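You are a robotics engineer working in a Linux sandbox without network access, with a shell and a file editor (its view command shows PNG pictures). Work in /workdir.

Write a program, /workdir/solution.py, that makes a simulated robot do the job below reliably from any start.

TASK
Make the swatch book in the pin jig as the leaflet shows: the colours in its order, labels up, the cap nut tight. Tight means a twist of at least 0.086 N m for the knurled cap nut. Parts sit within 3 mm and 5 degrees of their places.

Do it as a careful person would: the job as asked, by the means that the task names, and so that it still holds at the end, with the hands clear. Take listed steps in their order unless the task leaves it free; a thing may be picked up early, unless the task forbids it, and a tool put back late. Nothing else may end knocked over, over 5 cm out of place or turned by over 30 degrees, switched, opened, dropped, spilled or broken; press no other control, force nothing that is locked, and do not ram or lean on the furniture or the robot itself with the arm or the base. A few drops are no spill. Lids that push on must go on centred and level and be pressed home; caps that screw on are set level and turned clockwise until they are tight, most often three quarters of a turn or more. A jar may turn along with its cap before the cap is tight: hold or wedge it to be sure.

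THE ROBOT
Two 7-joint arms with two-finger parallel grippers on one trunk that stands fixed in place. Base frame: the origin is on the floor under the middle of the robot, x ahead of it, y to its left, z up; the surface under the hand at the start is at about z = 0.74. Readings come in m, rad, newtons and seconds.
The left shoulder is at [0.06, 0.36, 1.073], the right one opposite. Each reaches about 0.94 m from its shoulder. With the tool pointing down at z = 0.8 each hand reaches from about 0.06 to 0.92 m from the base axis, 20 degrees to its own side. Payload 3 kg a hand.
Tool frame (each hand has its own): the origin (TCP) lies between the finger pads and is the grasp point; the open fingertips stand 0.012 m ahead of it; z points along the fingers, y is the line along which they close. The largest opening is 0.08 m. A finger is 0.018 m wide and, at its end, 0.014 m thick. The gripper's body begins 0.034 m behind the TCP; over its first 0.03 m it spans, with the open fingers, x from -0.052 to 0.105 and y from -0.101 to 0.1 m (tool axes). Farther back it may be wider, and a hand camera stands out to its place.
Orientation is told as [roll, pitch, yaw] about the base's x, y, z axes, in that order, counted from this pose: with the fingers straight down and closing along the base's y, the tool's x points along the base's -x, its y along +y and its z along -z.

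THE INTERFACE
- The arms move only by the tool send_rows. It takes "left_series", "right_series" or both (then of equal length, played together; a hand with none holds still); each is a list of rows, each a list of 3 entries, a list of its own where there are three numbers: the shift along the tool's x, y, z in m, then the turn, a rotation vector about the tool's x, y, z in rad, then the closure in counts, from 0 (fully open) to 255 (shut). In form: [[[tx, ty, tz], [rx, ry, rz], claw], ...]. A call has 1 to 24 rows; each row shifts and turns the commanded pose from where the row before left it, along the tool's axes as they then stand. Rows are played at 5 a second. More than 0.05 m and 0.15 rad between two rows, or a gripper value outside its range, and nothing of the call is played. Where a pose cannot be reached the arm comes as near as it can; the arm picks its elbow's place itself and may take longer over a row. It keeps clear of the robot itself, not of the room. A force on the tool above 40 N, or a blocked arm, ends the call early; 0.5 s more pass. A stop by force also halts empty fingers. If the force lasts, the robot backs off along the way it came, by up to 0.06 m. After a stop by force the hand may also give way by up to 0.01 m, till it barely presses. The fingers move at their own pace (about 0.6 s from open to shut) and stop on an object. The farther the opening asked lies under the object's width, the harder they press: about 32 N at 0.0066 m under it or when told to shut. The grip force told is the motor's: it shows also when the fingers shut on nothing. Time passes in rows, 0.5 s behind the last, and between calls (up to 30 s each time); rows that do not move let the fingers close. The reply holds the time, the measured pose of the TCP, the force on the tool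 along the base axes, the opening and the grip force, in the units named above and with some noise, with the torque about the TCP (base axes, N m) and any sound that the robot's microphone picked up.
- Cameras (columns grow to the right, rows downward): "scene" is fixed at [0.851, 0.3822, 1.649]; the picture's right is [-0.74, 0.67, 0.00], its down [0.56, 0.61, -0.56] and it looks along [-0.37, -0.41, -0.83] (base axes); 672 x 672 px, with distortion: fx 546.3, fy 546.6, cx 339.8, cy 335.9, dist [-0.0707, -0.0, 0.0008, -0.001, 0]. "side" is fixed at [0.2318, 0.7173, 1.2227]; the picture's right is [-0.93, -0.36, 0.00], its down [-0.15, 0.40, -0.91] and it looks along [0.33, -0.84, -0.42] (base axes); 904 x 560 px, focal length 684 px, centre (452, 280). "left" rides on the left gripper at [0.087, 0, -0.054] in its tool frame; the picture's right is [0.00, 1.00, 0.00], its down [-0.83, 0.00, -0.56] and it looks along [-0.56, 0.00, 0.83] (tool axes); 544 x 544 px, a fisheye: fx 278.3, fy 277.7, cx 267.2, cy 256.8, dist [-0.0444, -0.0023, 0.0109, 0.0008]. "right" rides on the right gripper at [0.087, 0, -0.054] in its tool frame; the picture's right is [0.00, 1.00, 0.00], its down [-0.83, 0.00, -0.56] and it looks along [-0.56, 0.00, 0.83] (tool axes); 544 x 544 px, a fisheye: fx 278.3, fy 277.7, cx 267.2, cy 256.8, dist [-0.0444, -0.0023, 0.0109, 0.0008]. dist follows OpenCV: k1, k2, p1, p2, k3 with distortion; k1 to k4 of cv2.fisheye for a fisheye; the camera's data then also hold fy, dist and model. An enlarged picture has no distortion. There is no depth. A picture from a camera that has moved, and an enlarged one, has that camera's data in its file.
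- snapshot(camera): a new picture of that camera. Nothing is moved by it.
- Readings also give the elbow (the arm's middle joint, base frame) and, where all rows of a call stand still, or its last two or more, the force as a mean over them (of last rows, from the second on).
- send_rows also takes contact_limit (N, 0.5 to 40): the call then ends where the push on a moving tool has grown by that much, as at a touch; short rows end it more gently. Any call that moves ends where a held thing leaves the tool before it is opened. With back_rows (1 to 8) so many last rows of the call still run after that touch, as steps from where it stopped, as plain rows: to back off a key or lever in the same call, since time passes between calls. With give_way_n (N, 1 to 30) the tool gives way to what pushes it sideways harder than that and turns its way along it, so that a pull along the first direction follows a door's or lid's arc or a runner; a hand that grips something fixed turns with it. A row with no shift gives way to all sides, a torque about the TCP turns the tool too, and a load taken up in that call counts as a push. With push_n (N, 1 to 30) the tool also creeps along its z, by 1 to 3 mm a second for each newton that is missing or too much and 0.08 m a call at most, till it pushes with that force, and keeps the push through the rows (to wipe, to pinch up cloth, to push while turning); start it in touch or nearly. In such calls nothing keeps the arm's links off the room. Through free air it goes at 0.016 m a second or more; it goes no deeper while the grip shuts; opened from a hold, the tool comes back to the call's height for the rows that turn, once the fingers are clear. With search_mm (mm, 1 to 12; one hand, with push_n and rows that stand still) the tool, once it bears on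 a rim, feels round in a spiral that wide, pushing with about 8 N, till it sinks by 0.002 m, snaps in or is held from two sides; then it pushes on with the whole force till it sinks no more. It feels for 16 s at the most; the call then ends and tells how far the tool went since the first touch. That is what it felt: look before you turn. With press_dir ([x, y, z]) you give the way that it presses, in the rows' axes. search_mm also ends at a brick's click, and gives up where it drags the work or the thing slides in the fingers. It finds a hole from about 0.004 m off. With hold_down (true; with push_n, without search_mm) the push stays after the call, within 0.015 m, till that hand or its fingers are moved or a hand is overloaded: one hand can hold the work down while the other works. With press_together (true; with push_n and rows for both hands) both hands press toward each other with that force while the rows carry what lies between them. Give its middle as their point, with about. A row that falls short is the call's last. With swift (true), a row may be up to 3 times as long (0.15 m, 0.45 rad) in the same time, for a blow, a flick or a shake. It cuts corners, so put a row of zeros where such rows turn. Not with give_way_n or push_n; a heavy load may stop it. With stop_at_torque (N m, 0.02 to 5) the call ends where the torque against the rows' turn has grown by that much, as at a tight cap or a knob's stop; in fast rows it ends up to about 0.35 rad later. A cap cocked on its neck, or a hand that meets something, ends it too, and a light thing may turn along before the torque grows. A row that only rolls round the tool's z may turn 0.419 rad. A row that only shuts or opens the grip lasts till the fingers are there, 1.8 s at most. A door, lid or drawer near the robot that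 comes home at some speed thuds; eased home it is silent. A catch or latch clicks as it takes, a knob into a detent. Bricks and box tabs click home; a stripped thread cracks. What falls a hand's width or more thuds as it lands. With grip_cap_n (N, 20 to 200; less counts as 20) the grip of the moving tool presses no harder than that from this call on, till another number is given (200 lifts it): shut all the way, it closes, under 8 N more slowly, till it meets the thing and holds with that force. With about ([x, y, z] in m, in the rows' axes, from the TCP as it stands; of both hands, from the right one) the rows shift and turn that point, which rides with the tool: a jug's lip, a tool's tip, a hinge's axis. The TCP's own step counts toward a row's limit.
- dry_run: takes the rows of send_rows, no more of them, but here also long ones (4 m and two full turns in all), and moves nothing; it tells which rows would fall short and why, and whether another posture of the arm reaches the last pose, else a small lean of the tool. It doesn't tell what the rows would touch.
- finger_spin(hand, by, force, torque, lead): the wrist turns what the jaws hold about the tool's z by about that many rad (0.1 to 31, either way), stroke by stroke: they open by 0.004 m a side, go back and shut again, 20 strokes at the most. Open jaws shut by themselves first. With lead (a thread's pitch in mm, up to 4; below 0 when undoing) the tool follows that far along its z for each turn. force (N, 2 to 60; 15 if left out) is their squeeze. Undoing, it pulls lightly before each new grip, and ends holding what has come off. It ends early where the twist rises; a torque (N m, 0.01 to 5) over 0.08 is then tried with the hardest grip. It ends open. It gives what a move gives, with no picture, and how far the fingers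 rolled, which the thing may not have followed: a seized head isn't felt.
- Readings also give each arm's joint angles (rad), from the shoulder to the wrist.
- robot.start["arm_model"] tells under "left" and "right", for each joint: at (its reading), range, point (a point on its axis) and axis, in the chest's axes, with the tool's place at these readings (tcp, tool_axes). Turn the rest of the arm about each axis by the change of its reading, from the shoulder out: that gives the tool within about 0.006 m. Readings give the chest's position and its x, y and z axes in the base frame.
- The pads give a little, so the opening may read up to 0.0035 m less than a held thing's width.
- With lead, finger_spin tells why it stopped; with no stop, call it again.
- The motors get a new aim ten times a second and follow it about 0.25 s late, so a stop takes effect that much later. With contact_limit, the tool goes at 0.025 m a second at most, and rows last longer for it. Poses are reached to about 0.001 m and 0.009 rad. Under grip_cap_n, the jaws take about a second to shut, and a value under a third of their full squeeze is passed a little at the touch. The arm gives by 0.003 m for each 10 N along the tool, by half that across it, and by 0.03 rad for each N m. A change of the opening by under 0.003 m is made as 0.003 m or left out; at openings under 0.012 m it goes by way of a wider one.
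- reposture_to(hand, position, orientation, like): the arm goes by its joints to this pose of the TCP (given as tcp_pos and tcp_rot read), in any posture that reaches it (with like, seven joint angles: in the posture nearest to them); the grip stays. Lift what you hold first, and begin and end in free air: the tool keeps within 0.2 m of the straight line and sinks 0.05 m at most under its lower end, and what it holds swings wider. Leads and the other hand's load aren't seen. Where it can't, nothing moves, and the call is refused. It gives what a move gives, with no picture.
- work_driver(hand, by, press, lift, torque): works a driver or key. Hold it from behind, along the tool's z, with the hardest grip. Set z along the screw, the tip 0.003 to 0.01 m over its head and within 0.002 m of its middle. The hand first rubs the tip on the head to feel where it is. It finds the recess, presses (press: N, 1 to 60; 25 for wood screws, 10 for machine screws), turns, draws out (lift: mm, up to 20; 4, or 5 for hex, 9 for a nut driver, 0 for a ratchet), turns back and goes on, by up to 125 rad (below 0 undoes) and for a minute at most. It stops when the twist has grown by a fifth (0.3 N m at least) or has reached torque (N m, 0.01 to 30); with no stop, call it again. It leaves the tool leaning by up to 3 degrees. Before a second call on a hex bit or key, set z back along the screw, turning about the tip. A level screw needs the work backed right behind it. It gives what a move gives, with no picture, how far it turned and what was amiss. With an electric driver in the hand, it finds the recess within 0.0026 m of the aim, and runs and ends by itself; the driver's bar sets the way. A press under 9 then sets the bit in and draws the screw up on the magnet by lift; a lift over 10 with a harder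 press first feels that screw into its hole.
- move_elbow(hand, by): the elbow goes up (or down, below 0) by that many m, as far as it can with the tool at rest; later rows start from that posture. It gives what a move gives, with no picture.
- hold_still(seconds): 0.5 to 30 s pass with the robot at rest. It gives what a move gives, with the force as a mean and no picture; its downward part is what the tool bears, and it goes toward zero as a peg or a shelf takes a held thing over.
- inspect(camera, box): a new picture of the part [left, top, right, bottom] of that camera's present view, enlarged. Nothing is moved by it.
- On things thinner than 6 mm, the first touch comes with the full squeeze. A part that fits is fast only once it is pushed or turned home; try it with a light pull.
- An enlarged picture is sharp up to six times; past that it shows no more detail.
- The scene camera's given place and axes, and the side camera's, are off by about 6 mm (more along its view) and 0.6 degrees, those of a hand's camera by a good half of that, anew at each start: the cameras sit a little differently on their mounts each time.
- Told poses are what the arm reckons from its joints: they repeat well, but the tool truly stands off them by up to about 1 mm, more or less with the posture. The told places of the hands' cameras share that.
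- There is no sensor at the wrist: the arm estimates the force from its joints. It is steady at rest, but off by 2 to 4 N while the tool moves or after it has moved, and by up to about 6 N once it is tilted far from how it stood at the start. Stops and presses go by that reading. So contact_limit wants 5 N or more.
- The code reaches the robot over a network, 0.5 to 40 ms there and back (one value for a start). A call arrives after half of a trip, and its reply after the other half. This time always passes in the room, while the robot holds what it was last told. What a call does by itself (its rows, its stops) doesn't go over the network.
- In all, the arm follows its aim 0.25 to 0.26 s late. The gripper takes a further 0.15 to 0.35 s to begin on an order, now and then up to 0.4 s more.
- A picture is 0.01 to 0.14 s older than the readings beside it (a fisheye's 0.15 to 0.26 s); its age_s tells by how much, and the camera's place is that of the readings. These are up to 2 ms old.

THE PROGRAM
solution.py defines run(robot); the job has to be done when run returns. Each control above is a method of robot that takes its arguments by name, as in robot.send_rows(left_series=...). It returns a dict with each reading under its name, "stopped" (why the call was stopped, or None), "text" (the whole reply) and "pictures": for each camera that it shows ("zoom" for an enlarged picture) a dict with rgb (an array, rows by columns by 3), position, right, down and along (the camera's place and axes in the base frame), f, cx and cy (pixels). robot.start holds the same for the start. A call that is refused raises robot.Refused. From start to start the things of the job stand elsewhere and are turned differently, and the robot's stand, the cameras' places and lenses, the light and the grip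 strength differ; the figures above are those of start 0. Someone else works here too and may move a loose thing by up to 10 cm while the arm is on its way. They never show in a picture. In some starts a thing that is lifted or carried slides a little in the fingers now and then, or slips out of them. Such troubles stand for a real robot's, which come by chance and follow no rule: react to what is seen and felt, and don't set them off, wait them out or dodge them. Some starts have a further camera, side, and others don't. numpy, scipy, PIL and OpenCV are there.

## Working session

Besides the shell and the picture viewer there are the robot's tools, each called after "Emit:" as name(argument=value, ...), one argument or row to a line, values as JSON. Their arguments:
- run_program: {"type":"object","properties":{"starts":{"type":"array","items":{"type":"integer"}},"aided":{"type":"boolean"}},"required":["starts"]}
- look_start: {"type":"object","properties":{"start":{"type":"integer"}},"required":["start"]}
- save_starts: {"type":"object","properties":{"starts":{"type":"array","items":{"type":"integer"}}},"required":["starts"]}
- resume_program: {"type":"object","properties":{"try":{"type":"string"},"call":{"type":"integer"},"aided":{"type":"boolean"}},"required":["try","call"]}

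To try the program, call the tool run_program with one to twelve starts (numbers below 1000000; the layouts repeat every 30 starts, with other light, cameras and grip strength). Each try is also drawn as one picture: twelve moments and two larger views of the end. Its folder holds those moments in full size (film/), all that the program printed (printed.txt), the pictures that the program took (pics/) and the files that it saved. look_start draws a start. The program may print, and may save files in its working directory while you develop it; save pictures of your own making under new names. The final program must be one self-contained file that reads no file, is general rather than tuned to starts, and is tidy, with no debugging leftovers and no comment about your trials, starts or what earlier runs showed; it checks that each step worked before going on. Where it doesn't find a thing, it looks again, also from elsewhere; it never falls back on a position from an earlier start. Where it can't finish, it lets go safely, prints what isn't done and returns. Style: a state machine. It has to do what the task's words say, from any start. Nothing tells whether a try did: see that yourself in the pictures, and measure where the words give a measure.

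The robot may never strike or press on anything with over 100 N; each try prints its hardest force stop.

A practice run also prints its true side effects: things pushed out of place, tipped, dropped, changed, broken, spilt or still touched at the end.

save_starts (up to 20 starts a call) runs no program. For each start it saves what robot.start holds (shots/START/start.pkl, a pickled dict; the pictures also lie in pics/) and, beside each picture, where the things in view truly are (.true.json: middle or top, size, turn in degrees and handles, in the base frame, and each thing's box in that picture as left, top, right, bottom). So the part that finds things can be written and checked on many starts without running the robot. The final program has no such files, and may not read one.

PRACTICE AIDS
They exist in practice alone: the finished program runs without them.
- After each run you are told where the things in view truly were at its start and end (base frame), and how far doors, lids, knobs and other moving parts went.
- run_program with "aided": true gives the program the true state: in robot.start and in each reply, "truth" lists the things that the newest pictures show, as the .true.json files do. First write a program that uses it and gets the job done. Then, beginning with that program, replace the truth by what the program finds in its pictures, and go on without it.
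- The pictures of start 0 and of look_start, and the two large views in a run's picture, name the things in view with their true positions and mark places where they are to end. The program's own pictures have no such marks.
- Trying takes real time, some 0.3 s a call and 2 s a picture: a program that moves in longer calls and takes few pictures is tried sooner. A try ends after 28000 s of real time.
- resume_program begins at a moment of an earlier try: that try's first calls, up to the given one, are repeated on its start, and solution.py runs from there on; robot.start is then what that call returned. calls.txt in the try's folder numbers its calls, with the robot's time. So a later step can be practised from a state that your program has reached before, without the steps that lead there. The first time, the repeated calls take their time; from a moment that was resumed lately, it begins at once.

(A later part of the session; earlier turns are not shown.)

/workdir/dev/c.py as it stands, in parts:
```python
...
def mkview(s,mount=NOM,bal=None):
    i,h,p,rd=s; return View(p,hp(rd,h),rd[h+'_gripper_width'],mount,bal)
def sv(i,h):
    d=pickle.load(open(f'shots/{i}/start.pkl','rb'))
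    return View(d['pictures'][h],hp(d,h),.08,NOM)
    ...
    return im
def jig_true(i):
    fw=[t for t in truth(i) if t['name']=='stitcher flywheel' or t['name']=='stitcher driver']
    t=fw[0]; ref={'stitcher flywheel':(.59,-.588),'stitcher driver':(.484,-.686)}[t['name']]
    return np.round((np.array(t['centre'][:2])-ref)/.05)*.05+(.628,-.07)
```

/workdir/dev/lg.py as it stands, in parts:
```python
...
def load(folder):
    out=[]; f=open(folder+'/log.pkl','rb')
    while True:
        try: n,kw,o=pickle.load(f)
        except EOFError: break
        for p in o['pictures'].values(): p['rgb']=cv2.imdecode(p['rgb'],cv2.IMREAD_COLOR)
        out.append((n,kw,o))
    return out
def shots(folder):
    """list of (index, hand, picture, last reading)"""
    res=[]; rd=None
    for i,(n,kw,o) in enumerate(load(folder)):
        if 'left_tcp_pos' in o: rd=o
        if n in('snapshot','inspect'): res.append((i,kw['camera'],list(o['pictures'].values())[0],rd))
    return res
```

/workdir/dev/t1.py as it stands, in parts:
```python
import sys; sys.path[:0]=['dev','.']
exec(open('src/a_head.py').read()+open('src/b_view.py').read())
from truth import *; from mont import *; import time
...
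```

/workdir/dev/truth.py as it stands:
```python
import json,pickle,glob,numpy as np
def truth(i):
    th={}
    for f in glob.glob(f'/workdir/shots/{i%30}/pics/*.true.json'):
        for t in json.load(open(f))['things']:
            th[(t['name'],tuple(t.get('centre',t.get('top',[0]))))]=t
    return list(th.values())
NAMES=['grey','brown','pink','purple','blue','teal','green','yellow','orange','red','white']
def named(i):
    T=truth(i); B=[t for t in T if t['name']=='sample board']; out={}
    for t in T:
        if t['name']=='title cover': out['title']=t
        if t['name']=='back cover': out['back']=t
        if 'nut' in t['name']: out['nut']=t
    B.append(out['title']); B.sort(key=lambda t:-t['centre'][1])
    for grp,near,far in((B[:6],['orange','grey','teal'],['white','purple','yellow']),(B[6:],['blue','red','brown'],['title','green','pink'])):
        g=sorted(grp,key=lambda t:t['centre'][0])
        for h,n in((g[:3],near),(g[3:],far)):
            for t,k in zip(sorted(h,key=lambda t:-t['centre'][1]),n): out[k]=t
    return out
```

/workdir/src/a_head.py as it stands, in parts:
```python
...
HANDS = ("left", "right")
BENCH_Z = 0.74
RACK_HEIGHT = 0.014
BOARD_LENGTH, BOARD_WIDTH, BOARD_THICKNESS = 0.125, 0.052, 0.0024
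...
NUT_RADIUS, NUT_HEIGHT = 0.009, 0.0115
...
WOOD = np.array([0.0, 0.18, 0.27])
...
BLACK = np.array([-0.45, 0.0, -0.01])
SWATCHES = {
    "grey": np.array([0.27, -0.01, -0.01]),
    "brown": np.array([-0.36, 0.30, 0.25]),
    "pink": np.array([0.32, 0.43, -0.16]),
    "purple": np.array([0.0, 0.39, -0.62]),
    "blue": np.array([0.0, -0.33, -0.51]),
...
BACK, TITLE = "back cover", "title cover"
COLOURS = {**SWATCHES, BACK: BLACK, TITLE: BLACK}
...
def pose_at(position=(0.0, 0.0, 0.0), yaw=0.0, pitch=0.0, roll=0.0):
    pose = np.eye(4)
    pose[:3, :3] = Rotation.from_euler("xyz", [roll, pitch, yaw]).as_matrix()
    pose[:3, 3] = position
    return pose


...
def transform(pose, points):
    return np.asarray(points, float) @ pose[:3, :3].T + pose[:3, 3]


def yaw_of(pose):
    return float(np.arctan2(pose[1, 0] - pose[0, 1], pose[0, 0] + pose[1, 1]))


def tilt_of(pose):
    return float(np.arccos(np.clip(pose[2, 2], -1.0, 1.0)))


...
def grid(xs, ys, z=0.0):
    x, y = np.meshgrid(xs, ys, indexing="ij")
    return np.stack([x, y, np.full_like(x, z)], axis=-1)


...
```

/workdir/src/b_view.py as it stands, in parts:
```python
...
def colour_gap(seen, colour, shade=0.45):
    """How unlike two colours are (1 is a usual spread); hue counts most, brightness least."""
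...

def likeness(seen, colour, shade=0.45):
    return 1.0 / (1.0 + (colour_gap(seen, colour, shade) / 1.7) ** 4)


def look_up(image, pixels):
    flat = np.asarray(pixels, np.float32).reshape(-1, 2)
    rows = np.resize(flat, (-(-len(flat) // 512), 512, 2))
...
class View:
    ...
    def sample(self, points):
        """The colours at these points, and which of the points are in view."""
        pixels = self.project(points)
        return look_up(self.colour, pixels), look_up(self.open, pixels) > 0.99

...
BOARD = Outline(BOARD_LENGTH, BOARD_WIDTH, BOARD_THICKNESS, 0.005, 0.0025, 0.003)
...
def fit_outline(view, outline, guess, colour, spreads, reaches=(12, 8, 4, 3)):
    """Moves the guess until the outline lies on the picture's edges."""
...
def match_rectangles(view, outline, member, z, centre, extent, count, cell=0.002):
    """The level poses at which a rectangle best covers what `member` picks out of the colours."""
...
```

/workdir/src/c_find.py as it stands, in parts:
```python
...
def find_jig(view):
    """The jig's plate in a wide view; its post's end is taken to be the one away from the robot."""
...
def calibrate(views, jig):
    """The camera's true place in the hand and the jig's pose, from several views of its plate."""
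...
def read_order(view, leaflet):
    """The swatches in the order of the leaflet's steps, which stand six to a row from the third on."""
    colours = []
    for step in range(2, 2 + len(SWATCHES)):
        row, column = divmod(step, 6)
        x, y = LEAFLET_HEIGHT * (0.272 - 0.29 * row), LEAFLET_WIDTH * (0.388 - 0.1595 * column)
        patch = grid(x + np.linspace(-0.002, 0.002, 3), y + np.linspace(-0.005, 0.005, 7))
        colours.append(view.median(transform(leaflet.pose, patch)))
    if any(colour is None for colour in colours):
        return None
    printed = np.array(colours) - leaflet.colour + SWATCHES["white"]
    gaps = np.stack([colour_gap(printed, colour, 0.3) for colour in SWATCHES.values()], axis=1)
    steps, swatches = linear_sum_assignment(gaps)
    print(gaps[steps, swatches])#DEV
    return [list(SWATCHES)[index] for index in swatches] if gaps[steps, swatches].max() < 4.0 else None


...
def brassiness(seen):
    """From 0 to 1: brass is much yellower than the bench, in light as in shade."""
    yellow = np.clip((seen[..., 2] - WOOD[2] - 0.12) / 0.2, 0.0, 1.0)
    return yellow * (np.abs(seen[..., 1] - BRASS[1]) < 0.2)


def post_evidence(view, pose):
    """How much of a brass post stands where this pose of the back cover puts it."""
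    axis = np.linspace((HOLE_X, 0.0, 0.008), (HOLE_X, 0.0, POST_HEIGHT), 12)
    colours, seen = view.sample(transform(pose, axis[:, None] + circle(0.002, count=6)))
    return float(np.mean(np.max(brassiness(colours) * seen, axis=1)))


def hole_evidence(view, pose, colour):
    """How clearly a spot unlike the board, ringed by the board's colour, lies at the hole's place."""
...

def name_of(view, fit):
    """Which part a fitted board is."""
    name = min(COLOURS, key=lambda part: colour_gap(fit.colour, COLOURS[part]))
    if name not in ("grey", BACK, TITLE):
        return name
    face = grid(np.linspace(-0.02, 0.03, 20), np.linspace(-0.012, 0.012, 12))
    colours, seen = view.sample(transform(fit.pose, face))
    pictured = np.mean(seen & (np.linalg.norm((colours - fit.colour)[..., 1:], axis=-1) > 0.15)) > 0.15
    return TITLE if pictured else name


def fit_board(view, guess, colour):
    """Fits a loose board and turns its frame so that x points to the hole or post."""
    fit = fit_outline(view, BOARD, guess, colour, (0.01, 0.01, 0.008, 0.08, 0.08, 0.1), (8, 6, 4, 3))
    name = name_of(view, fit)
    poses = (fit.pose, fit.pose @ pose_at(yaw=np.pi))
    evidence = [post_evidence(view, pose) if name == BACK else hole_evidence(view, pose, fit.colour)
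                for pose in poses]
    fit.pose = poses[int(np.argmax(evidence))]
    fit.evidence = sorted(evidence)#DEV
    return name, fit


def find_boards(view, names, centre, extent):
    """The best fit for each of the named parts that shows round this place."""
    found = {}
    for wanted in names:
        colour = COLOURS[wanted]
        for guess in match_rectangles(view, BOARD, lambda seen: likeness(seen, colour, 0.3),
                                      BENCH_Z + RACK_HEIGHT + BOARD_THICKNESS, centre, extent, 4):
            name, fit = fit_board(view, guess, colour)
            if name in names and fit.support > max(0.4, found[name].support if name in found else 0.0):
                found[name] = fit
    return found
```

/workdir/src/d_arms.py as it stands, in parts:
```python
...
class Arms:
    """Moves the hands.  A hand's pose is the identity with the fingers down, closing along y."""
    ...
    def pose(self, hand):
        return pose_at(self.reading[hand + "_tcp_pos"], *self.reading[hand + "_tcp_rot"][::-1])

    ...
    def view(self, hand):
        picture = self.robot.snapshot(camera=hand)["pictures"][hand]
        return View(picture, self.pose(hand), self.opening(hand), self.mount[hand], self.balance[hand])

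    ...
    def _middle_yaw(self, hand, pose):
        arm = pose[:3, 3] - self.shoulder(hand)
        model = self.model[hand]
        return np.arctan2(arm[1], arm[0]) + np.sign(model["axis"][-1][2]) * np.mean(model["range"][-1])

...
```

```bash
cd /workdir && python - <<'EOF'
s=open('dev/c.py').read()
s=s[:s.index('def jig_true')]+'''def jig_true(i):
    return np.array(json.load(open('dev/jigs.json'))[i%30])
'''
open('dev/c.py','w').write(s)
EOF
cat > dev/t4.py <<'EOF'
from c import *
JJ=[]
for i in range(30):
    T=named(i)
    f=find_jig(sv(i,'left')) or find_jig(sv(i,'right')); J=np.round((f.pose[:2,3]-(.628,-.07))/.05)*.05+(.628,-.07); JJ.append(J.tolist())
    r=lambda n:np.round((np.array(T[n]['centre'][:2])-J)*1000).astype(int).tolist()
    print(i,J,'R',min(r('brown')[1],r('pink')[1]),'or',r('orange'),'wh',r('white'),'back',r('back'),round(T['back']['yaw']+90),T['back']['tilt'],'nut',r('nut'),T['nut']['centre'][2])
json.dump(JJ,open('dev/jigs.json','w'))
EOF
python dev/t4.py
```

```text
0 [ 0.628 -0.07 ] R -347 or [-118, 311] wh [37, 319] back [-118, -141] 129 2 nut [-188, -253] 0.746
1 [ 0.628 -0.17 ] R -287 or [-109, 291] wh [47, 282] back [-69, 150] 256 0 nut [27, -389] 0.746
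2 [ 0.628 -0.12 ] R -315 or [-138, 302] wh [19, 308] back [-37, 236] 131 0 nut [143, -387] 0.746
3 [ 0.478 -0.12 ] R -328 or [-93, 304] wh [63, 307] back [-122, -176] 131 0 nut [-204, -17] 0.746
4 [ 0.628 -0.07 ] R -289 or [-88, 296] wh [68, 293] back [-102, 72] -66 7 nut [162, -182] 0.746
5 [ 0.578 -0.07 ] R -299 or [-119, 288] wh [35, 312] back [-86, 272] 0 0 nut [-167, -362] 0.746
6 [ 0.578 -0.07 ] R -346 or [-98, 330] wh [58, 316] back [-44, -171] 99 0 nut [-185, -171] 0.746
7 [ 0.478 -0.07 ] R -310 or [-112, 327] wh [44, 332] back [-141, -270] 260 0 nut [171, -364] 0.746
8 [ 0.578 -0.07 ] R -297 or [-133, 321] wh [22, 329] back [-64, 284] -4 0 nut [-120, -379] 0.746
9 [ 0.528 -0.12 ] R -312 or [-108, 312] wh [47, 306] back [-137, 245] 193 0 nut [177, -123] 0.746
10 [ 0.578 -0.07 ] R -282 or [-95, 294] wh [61, 279] back [54, 86] 117 0 nut [-59, -367] 0.746
11 [ 0.628 -0.07 ] R -315 or [-96, 283] wh [60, 283] back [-124, -304] 148 0 nut [61, -389] 0.746
12 [ 0.528 -0.12 ] R -299 or [-128, 313] wh [28, 317] back [-110, 232] 89 0 nut [111, -356] 0.746
13 [ 0.678 -0.07 ] R -335 or [-127, 303] wh [28, 320] back [-130, -304] 0 5 nut [230, -253] 0.746
14 [ 0.578 -0.12 ] R -324 or [-86, 331] wh [69, 320] back [-39, -341] 56 0 nut [-6, -62] 0.746
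15 [ 0.478 -0.07 ] R -290 or [-73, 327] wh [82, 312] back [-166, -278] -59 0 nut [136, -254] 0.746
16 [ 0.578 -0.07 ] R -320 or [-109, 270] wh [47, 270] back [-129, -292] 209 0 nut [17, -405] 0.746
17 [ 0.528 -0.07 ] R -314 or [-125, 308] wh [30, 295] back [7, 236] 60 0 nut [-114, -416] 0.746
18 [ 0.528 -0.12 ] R -296 or [-109, 322] wh [45, 299] back [-65, 217] 161 0 nut [-84, -372] 0.746
19 [ 0.528 -0.07 ] R -298 or [-97, 328] wh [59, 329] back [-6, -219] 115 0 nut [-17, -377] 0.746
20 [ 0.678 -0.07 ] R -283 or [-136, 302] wh [19, 315] back [54, -155] 117 0 nut [123, -377] 0.746
21 [ 0.628 -0.07 ] R -296 or [-72, 321] wh [82, 294] back [90, 148] 249 0 nut [149, -286] 0.746
22 [ 0.678 -0.12 ] R -300 or [-109, 272] wh [45, 298] back [-70, -236] 12 0 nut [140, -386] 0.746
23 [ 0.678 -0.07 ] R -321 or [-71, 312] wh [85, 309] back [-91, 133] 247 0 nut [-204, -232] 0.746
24 [ 0.578 -0.07 ] R -292 or [-131, 314] wh [25, 319] back [-91, -166] 224 0 nut [-150, -357] 0.746
25 [ 0.528 -0.12 ] R -303 or [-126, 284] wh [30, 294] back [-183, 295] 268 0 nut [-182, -375] 0.746
26 [ 0.578 -0.07 ] R -332 or [-129, 285] wh [27, 286] back [-105, -276] -87 0 nut [-78, -409] 0.746
27 [ 0.678 -0.07 ] R -309 or [-94, 288] wh [62, 289] back [-97, -206] -63 0 nut [-155, -391] 0.746
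28 [ 0.578 -0.17 ] R -333 or [-117, 321] wh [39, 324] back [-133, 177] 247 0 nut [-63, -400] 0.746
29 [ 0.678 -0.12 ] R -287 or [-103, 268] wh [53, 272] back [-82, -199] 57 0 nut [-76, -380] 0.746
```

```bash
cd /workdir && python - <<'EOF'
s=open('src/b_view.py').read()
s=s.replace('''def likeness(seen, colour, shade=0.45):
    return 1.0 / (1.0 + (colour_gap(seen, colour, shade) / 1.7) ** 4)
''','''def likeness(seen, colour, shade=0.45):
    """From 0 to 1: near this colour, and nearer to it than to the bench's wood."""
    gap = colour_gap(seen, colour, shade)
    lead = colour_gap(seen, WOOD, 1.0) - colour_gap(seen, colour, 1.0)
    return np.clip(0.5 + lead, 0.0, 1.0) / (1.0 + (gap / 1.7) ** 4)
''')
open('src/b_view.py','w').write(s)
s=open('src/c_find.py').read()
a=s.index('def name_of'); 
s=s[:a]+'''def name_of(view, fit):
    """Which board this is; its brightness is judged against the bench round it."""
    around, seen = view.sample(transform(fit.pose, BOARD.points + 0.016 * BOARD.normals))
    wood = around[seen & (colour_gap(around, WOOD, 1.0) < 1.5), 0]
    colour = fit.colour - (np.percentile(wood, 75) if len(wood) > 10 else 0.0, 0.0, 0.0)
    fit.rel = colour#DEV
    return min([*SWATCHES, TITLE], key=lambda name: colour_gap(colour, COLOURS[name]))


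def fit_board(view, guess, colour):
    """The name and fit of a loose board, with x toward its hole or post; None if neither shows."""
    fit = fit_outline(view, BOARD, guess, colour, (0.01, 0.01, 0.008, 0.08, 0.08, 0.1), (10, 6, 4, 3))
    if fit.support < 0.4:
        return None, fit
    poses = (fit.pose, fit.pose @ pose_at(yaw=np.pi))
    posts = [post_evidence(view, pose) * (colour_gap(fit.colour, BLACK) < 2.5) for pose in poses]
    holes = [hole_evidence(view, pose, fit.colour) for pose in poses]
    fit.evidence = np.round(posts + holes, 2)#DEV
    if max(posts) > 0.4 and max(holes) < 0.25:
        fit.pose = poses[int(np.argmax(posts))]
        return BACK, fit
    fit.pose = poses[int(np.argmax(holes))]
    return (name_of(view, fit) if max(holes) > 0.08 else None), fit


def find_boards(view, names, centre, extent):
    """The best fit for each of the named parts that shows round this place."""
    found = {}
    for wanted in names:
        colour = COLOURS[wanted]
        for guess in match_rectangles(view, BOARD, lambda seen: likeness(seen, colour),
                                      BENCH_Z + RACK_HEIGHT + BOARD_THICKNESS, centre, extent, 5):
            name, fit = fit_board(view, guess, colour)
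            if name in names and (name not in found or fit.support > found[name].support):
                found[name] = fit
    return found


def fit_held_board(view, expected, colour):
    """The board between the fingers, which may have slid or tipped; None if it does not show."""
    best = None
    for slide, tip in itertools.product((0.0, -0.008, 0.008, -0.016, 0.016), (0.0, -0.15, 0.15)):
        guess = view.hand_pose @ pose_at((slide, 0.0, 0.0), pitch=tip) @ expected
        fit = fit_outline(view, BOARD, guess, colour, (0.01, 0.003, 0.005, 0.03, 0.1, 0.05), (24, 14, 8, 4, 3))
        if best is None or fit.support > best.support:
            best = fit
        if best.support > 0.85:
            break
    return best if best.support > 0.55 else None


def find_nuts(view, centre, extent, z):
    """Places round the centre where a lone brass spot of the nut's size shows, the clearest first."""
    offsets = np.arange(-extent, extent, 0.001)
    points = grid(centre[0] + offsets, centre[1] + offsets, z)
    colours, seen = view.sample(points)
    brass = (brassiness(colours) * seen).astype(np.float32)
    radius = 0.001 * np.hypot(*np.mgrid[-20:21, -20:21])
    disc, ring = radius <= NUT_RADIUS, (radius > NUT_RADIUS + 0.005) & (radius <= 0.02)
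    score = cv2.filter2D(brass, -1, disc / disc.sum() - 3.0 * ring / ring.sum())
    places = []
    while len(places) < 6 and score.max() > 0.35:
        peak = points[np.unravel_index(np.argmax(score), score.shape)]
        near = np.linalg.norm(points - peak, axis=2) < NUT_RADIUS + 0.006
        places.append(np.average(points[near], axis=0, weights=brass[near] > 0.4))
        score[near] = 0.0
    return places


def free_width(view, jig, side):
    """How far from the jig the bench is free, to the left (side 1) or to the right (side -1)."""
    outward = np.arange(0.1, 0.56, 0.002)
    colours, seen = view.sample(grid(jig[0, 3] + np.arange(-0.17, 0.09, 0.002), jig[1, 3] + side * outward, BENCH_Z))
    foreign = np.uint8(seen & (colour_gap(colours, WOOD, 1.0) > 2.0))
    foreign = cv2.morphologyEx(foreign, cv2.MORPH_OPEN, np.ones((3, 3)))
    foreign[:, -1] = 1
    labels = cv2.connectedComponents(foreign)[1]
    return float(outward[np.argmax((labels == labels[0, -1]).any(axis=0))])
'''
open('src/c_find.py','w').write(s)
EOF
cat > dev/t3.py <<'EOF'
from c import *
JT={3:(.478,-.12,.748),7:(.478,-.07,.748),29:(.678,-.12,.748)}
ims=[]
for st in(3,7,29):
  T=named(st)
  for h in HANDS:
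    S=[s for s in shots(f'runs/008_start{st}') if s[1]==h]
    V=[mkview(s) for s in S[:3]]; M,J=calibrate(V,pose_at(JT[st])); bal=np.mean([v.balance for v in V],0)
    v=mkview(S[-1],M,bal); t=time.time(); F=find_boards(v,list(COLOURS),v.hand_pose[:2,3],.25); print(round(time.time()-t,1),free_width(v,J,1 if h=='left' else -1),[(p-T['nut']['centre']) for p in find_nuts(v,v.hand_pose[:2,3],.3,.746)])
    for n,f in F.items():
        e=(f.pose[:3,3]-T[n.split()[0]]['centre'])*1000
        if n in('grey','white','brown',BACK,TITLE) or abs(e).max()>5: print(' ',n,round(f.support,2),getattr(f,'rel',f.colour),e,np.degrees([yaw_of(f.pose),tilt_of(f.pose)]).round(1),np.array(f.evidence))
    print(len(F))
d=pickle.load(open('shots/0/start.pkl','rb'))
class R: start=d
A=Arms(R)
for h,p in(('left',(.55,.24,.8)),('left',(.63,-.07,.8)),('right',(.63,-.07,.8)),('right',(.5,-.42,.8))): print(h,np.degrees(A._middle_yaw(h,pose_at(p))),d['arm_model'][h]['range'][-1])
EOF
python dev/t3.py
```

```text
1.8 0.41000000000000025 []
  grey 1.0 [ 0.178 -0.013 -0.023] [0.063 0.174 1.972] [1.2 0.6] [ 0.    0.    1.44 -0.04]
  white 1.0 [0.743 0.02  0.042] [-0.037  0.346  1.989] [0.3 0.6] [ 0.   0.   1.3 -0.1]
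6
1.5 0.4500000000000003 [array([ 0.248, -0.144, -0.   ])]
  back cover 0.89 [-0.187  0.006 -0.022] [  0.903  -0.42  -17.619] [130.6   0.1] [ 0.    0.77 -0.03  0.13]
  title cover 0.99 [-0.467  0.011 -0.   ] [ 2.764 -0.178 -0.858] [0.9 0.4] [ 0.    0.    0.72 -0.02]
  brown 0.97 [-0.28   0.277  0.226] [ 0.886 -0.881  0.982] [2.2 2.3] [ 0.    0.    1.02 -0.  ]
7
1.7 0.41200000000000025 []
  grey 1.0 [ 0.049 -0.017 -0.037] [-0.16   0.023  1.753] [1.4 0.5] [ 0.    0.    1.32 -0.09]
  white 1.0 [0.646 0.012 0.008] [-0.597 -0.022  2.272] [0.7 0.8] [ 0.    0.    0.8  -0.15]
6
1.3 0.42200000000000026 [array([-0., -0.,  0.]), array([-0.103,  0.219, -0.   ])]
  back cover 0.97 [-0.396  0.007 -0.039] [  0.512  -0.884 -17.645] [-99.9   0.1] [ 0.    0.94 -0.   -0.  ]
  brown 0.58 [-0.264  0.283  0.202] [ 1.31  -1.144 -0.831] [-5.8  3. ] [ 0.    0.    0.86 -0.  ]
  title cover 0.96 [-0.586  0.043  0.002] [-2.458  0.071  1.197] [-8.5  3.1] [ 0.    0.    0.48 -0.1 ]
7
1.2 0.41400000000000026 []
  grey 1.0 [ 0.195 -0.015 -0.025] [-0.562 -0.121  1.155] [1.3 0.5] [ 0.    0.    1.41 -0.09]
  white 1.0 [0.637 0.019 0.028] [-2.43  -1.031  5.087] [0.2 1.7] [ 0.    0.    0.63 -0.07]
6
2.0 0.4500000000000003 [array([-0.   , -0.001,  0.   ]), array([ 0.132,  0.258, -0.   ])]
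  back cover 0.92 [-0.331  0.011 -0.027] [  0.911  -1.494 -17.045] [56.5  0.4] [ 0.82  0.    0.14 -0.04]
  title cover 0.95 [-0.452  0.02  -0.001] [ 4.191 -0.744 -2.119] [-3.1  0.4] [ 0.    0.    0.49 -0.07]
6
left -58.78836428099825 [-3.64774, 2.07694]
left -82.05297381667003 [-3.64774, 2.07694]
right 71.95797146312239 [-3.64774, 2.07694]
right 37.20587335686589 [-3.64774, 2.07694]
```

```bash
cd /workdir && python - <<'EOF'
s=open('src/c_find.py').read()
a=s.index('def free_width')
s=s[:a]+'''def bench_limits(view, jig, side, boards):
    """How far beside the jig (side 1: left, -1: right) other things stand, and the bench ends."""
    outward = np.arange(0.1, 0.6, 0.002)
    along = jig[0, 3] + np.arange(-0.19, 0.09, 0.002)
    colours, seen = view.sample(grid(along, jig[1, 3] + side * outward, BENCH_Z))
    gap = colour_gap(colours, WOOD, 1.0)
    end = max(outward[np.mean(seen & (gap < 1.5), axis=0) > 0.2], default=outward[-1])
    taken = max((np.max(side * (transform(fit.pose, BOARD.points)[:, 1] - jig[1, 3])) for fit in boards),
                default=0.0)
    foreign = np.uint8(seen & (gap > 2.5) & (colours[..., 0] > -0.5) & (brassiness(colours) < 0.3))
    foreign = cv2.morphologyEx(foreign, cv2.MORPH_OPEN, np.ones((4, 4))).any(axis=0)
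    standing = min(outward[foreign & (outward > taken + 0.04) & (outward < end - 0.04)], default=np.inf)
    # A thing that stands up shows a little farther out than it is.
    return standing - 0.016, end
'''
s=s.replace("    print(gaps[steps, swatches])#DEV\n","")
open('src/c_find.py','w').write(s)
EOF
sed -i "s/free_width(v,J,1 if h=='left' else -1)/bench_limits(v,J,1 if h=='left' else -1,F.values())/" dev/t3.py && python dev/t3.py | grep -v '^ '; python - <<'EOF'
import sys; sys.path[:0]=['dev','.']
from c import *
for l in open('runs/008_start29/trace.txt').read().split('\n')[:16]: print(l[:260])
EOF
```

```text
1.5 (np.float64(0.40200000000000025), np.float64(0.5740000000000004)) []
6
1.7 (inf, np.float64(0.4500000000000003)) [array([ 0.248, -0.144, -0.   ])]
7
2.0 (np.float64(0.40000000000000024), np.float64(0.5760000000000004)) []
6
1.6 (inf, np.float64(0.4480000000000003)) [array([-0., -0.,  0.]), array([-0.103,  0.219, -0.   ])]
7
1.8 (np.float64(0.40200000000000025), np.float64(0.5660000000000004)) []
6
1.6 (inf, np.float64(0.4480000000000003)) [array([-0.   , -0.001,  0.   ]), array([ 0.132,  0.258, -0.   ])]
6
left -58.78836428099825 [-3.64774, 2.07694]
left -82.05297381667003 [-3.64774, 2.07694]
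right 71.95797146312239 [-3.64774, 2.07694]
right 37.20587335686589 [-3.64774, 2.07694]
0 start r  t=0.0 p=[0.4404, -0.3035, 1.0893] r=[0.0, 0.0, -0.004] w=0.08 g=0.0 F=[0.0, 0.0, 0.0] q=[0.1, -0.5, 0.1, 2.5, 0.0, 1.1, 0.1]
1 send_rows r  t=2.0 p=[0.4502, -0.3399, 1.0] r=[0.0, 0.0, -0.004] w=0.08 g=0.0 F=[-0.1, 1.1, 0.0] q=[0.0, -0.4, 0.0, 2.7, 0.0, 0.9, 0.0]
2 send_rows l  t=4.9 p=[0.6629, -0.1235, 0.8579] r=[0.003, -0.15, 0.902] w=0.08 g=0.0 F=[-3.2, -0.4, 1.5] q=[0.7, 1.0, -0.1, 1.1, -0.1, 1.1, 1.7]
3 snapshot l 
4 send_rows l  t=9.1 p=[0.6627, -0.1233, 0.8583] r=[0.005, -0.148, -1.3] w=0.08 g=0.1 F=[0.6, 0.4, 1.2] q=[0.4, 1.0, 0.4, 1.3, -0.3, 0.9, -0.5]
5 snapshot l 
6 send_rows l  t=12.1 p=[0.6633, -0.1244, 0.8482] r=[-0.004, -0.15, 0.004] w=0.08 g=0.0 F=[0.7, -0.3, 3.2] q=[0.6, 0.9, 0.1, 1.3, -0.2, 0.8, 0.8]
7 snapshot l 
8 send_rows l  t=13.7 p=[0.6034, -0.1233, 0.8877] r=[-0.004, -0.546, 0.002] w=0.08 g=0.0 F=[0.4, 1.8, 2.3] q=[0.9, 0.6, -0.2, 1.8, -0.6, 0.4, 1.3]
9 snapshot l 
10 send_rows l  t=16.3 p=[0.613, 0.1261, 0.9683] r=[0.002, -0.002, -0.004] w=0.08 g=0.1 F=[-0.2, -1.0, 1.7] q=[0.3, 0.3, 0.1, 2.0, -0.0, 0.9, 0.4]
11 snapshot l 
12 send_rows l  t=18.9 p=[0.4496, 0.3402, 1.0003] r=[0.001, 0.0, 0.003] w=0.08 g=0.1 F=[-0.5, -0.1, 1.5] q=[0.1, -0.4, -0.1, 2.7, -0.1, 0.9, 0.1]
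13 send_rows r  t=21.8 p=[0.6621, -0.1229, 0.8575] r=[0.0, -0.148, -0.899] w=0.08 g=0.1 F=[0.1, 0.9, 0.4] q=[0.3, 0.6, 0.1, 1.9, -0.3, 0.7, 1.5]
14 snapshot r 
15 send_rows r  t=25.9 p=[0.663, -0.1231, 0.858] r=[-0.002, -0.146, 1.298] w=0.08 g=0.1 F=[-0.1, -0.8, -0.5] q=[-0.3, 0.7, 0.7, 1.9, -0.5, 0.7, -0.7]
```

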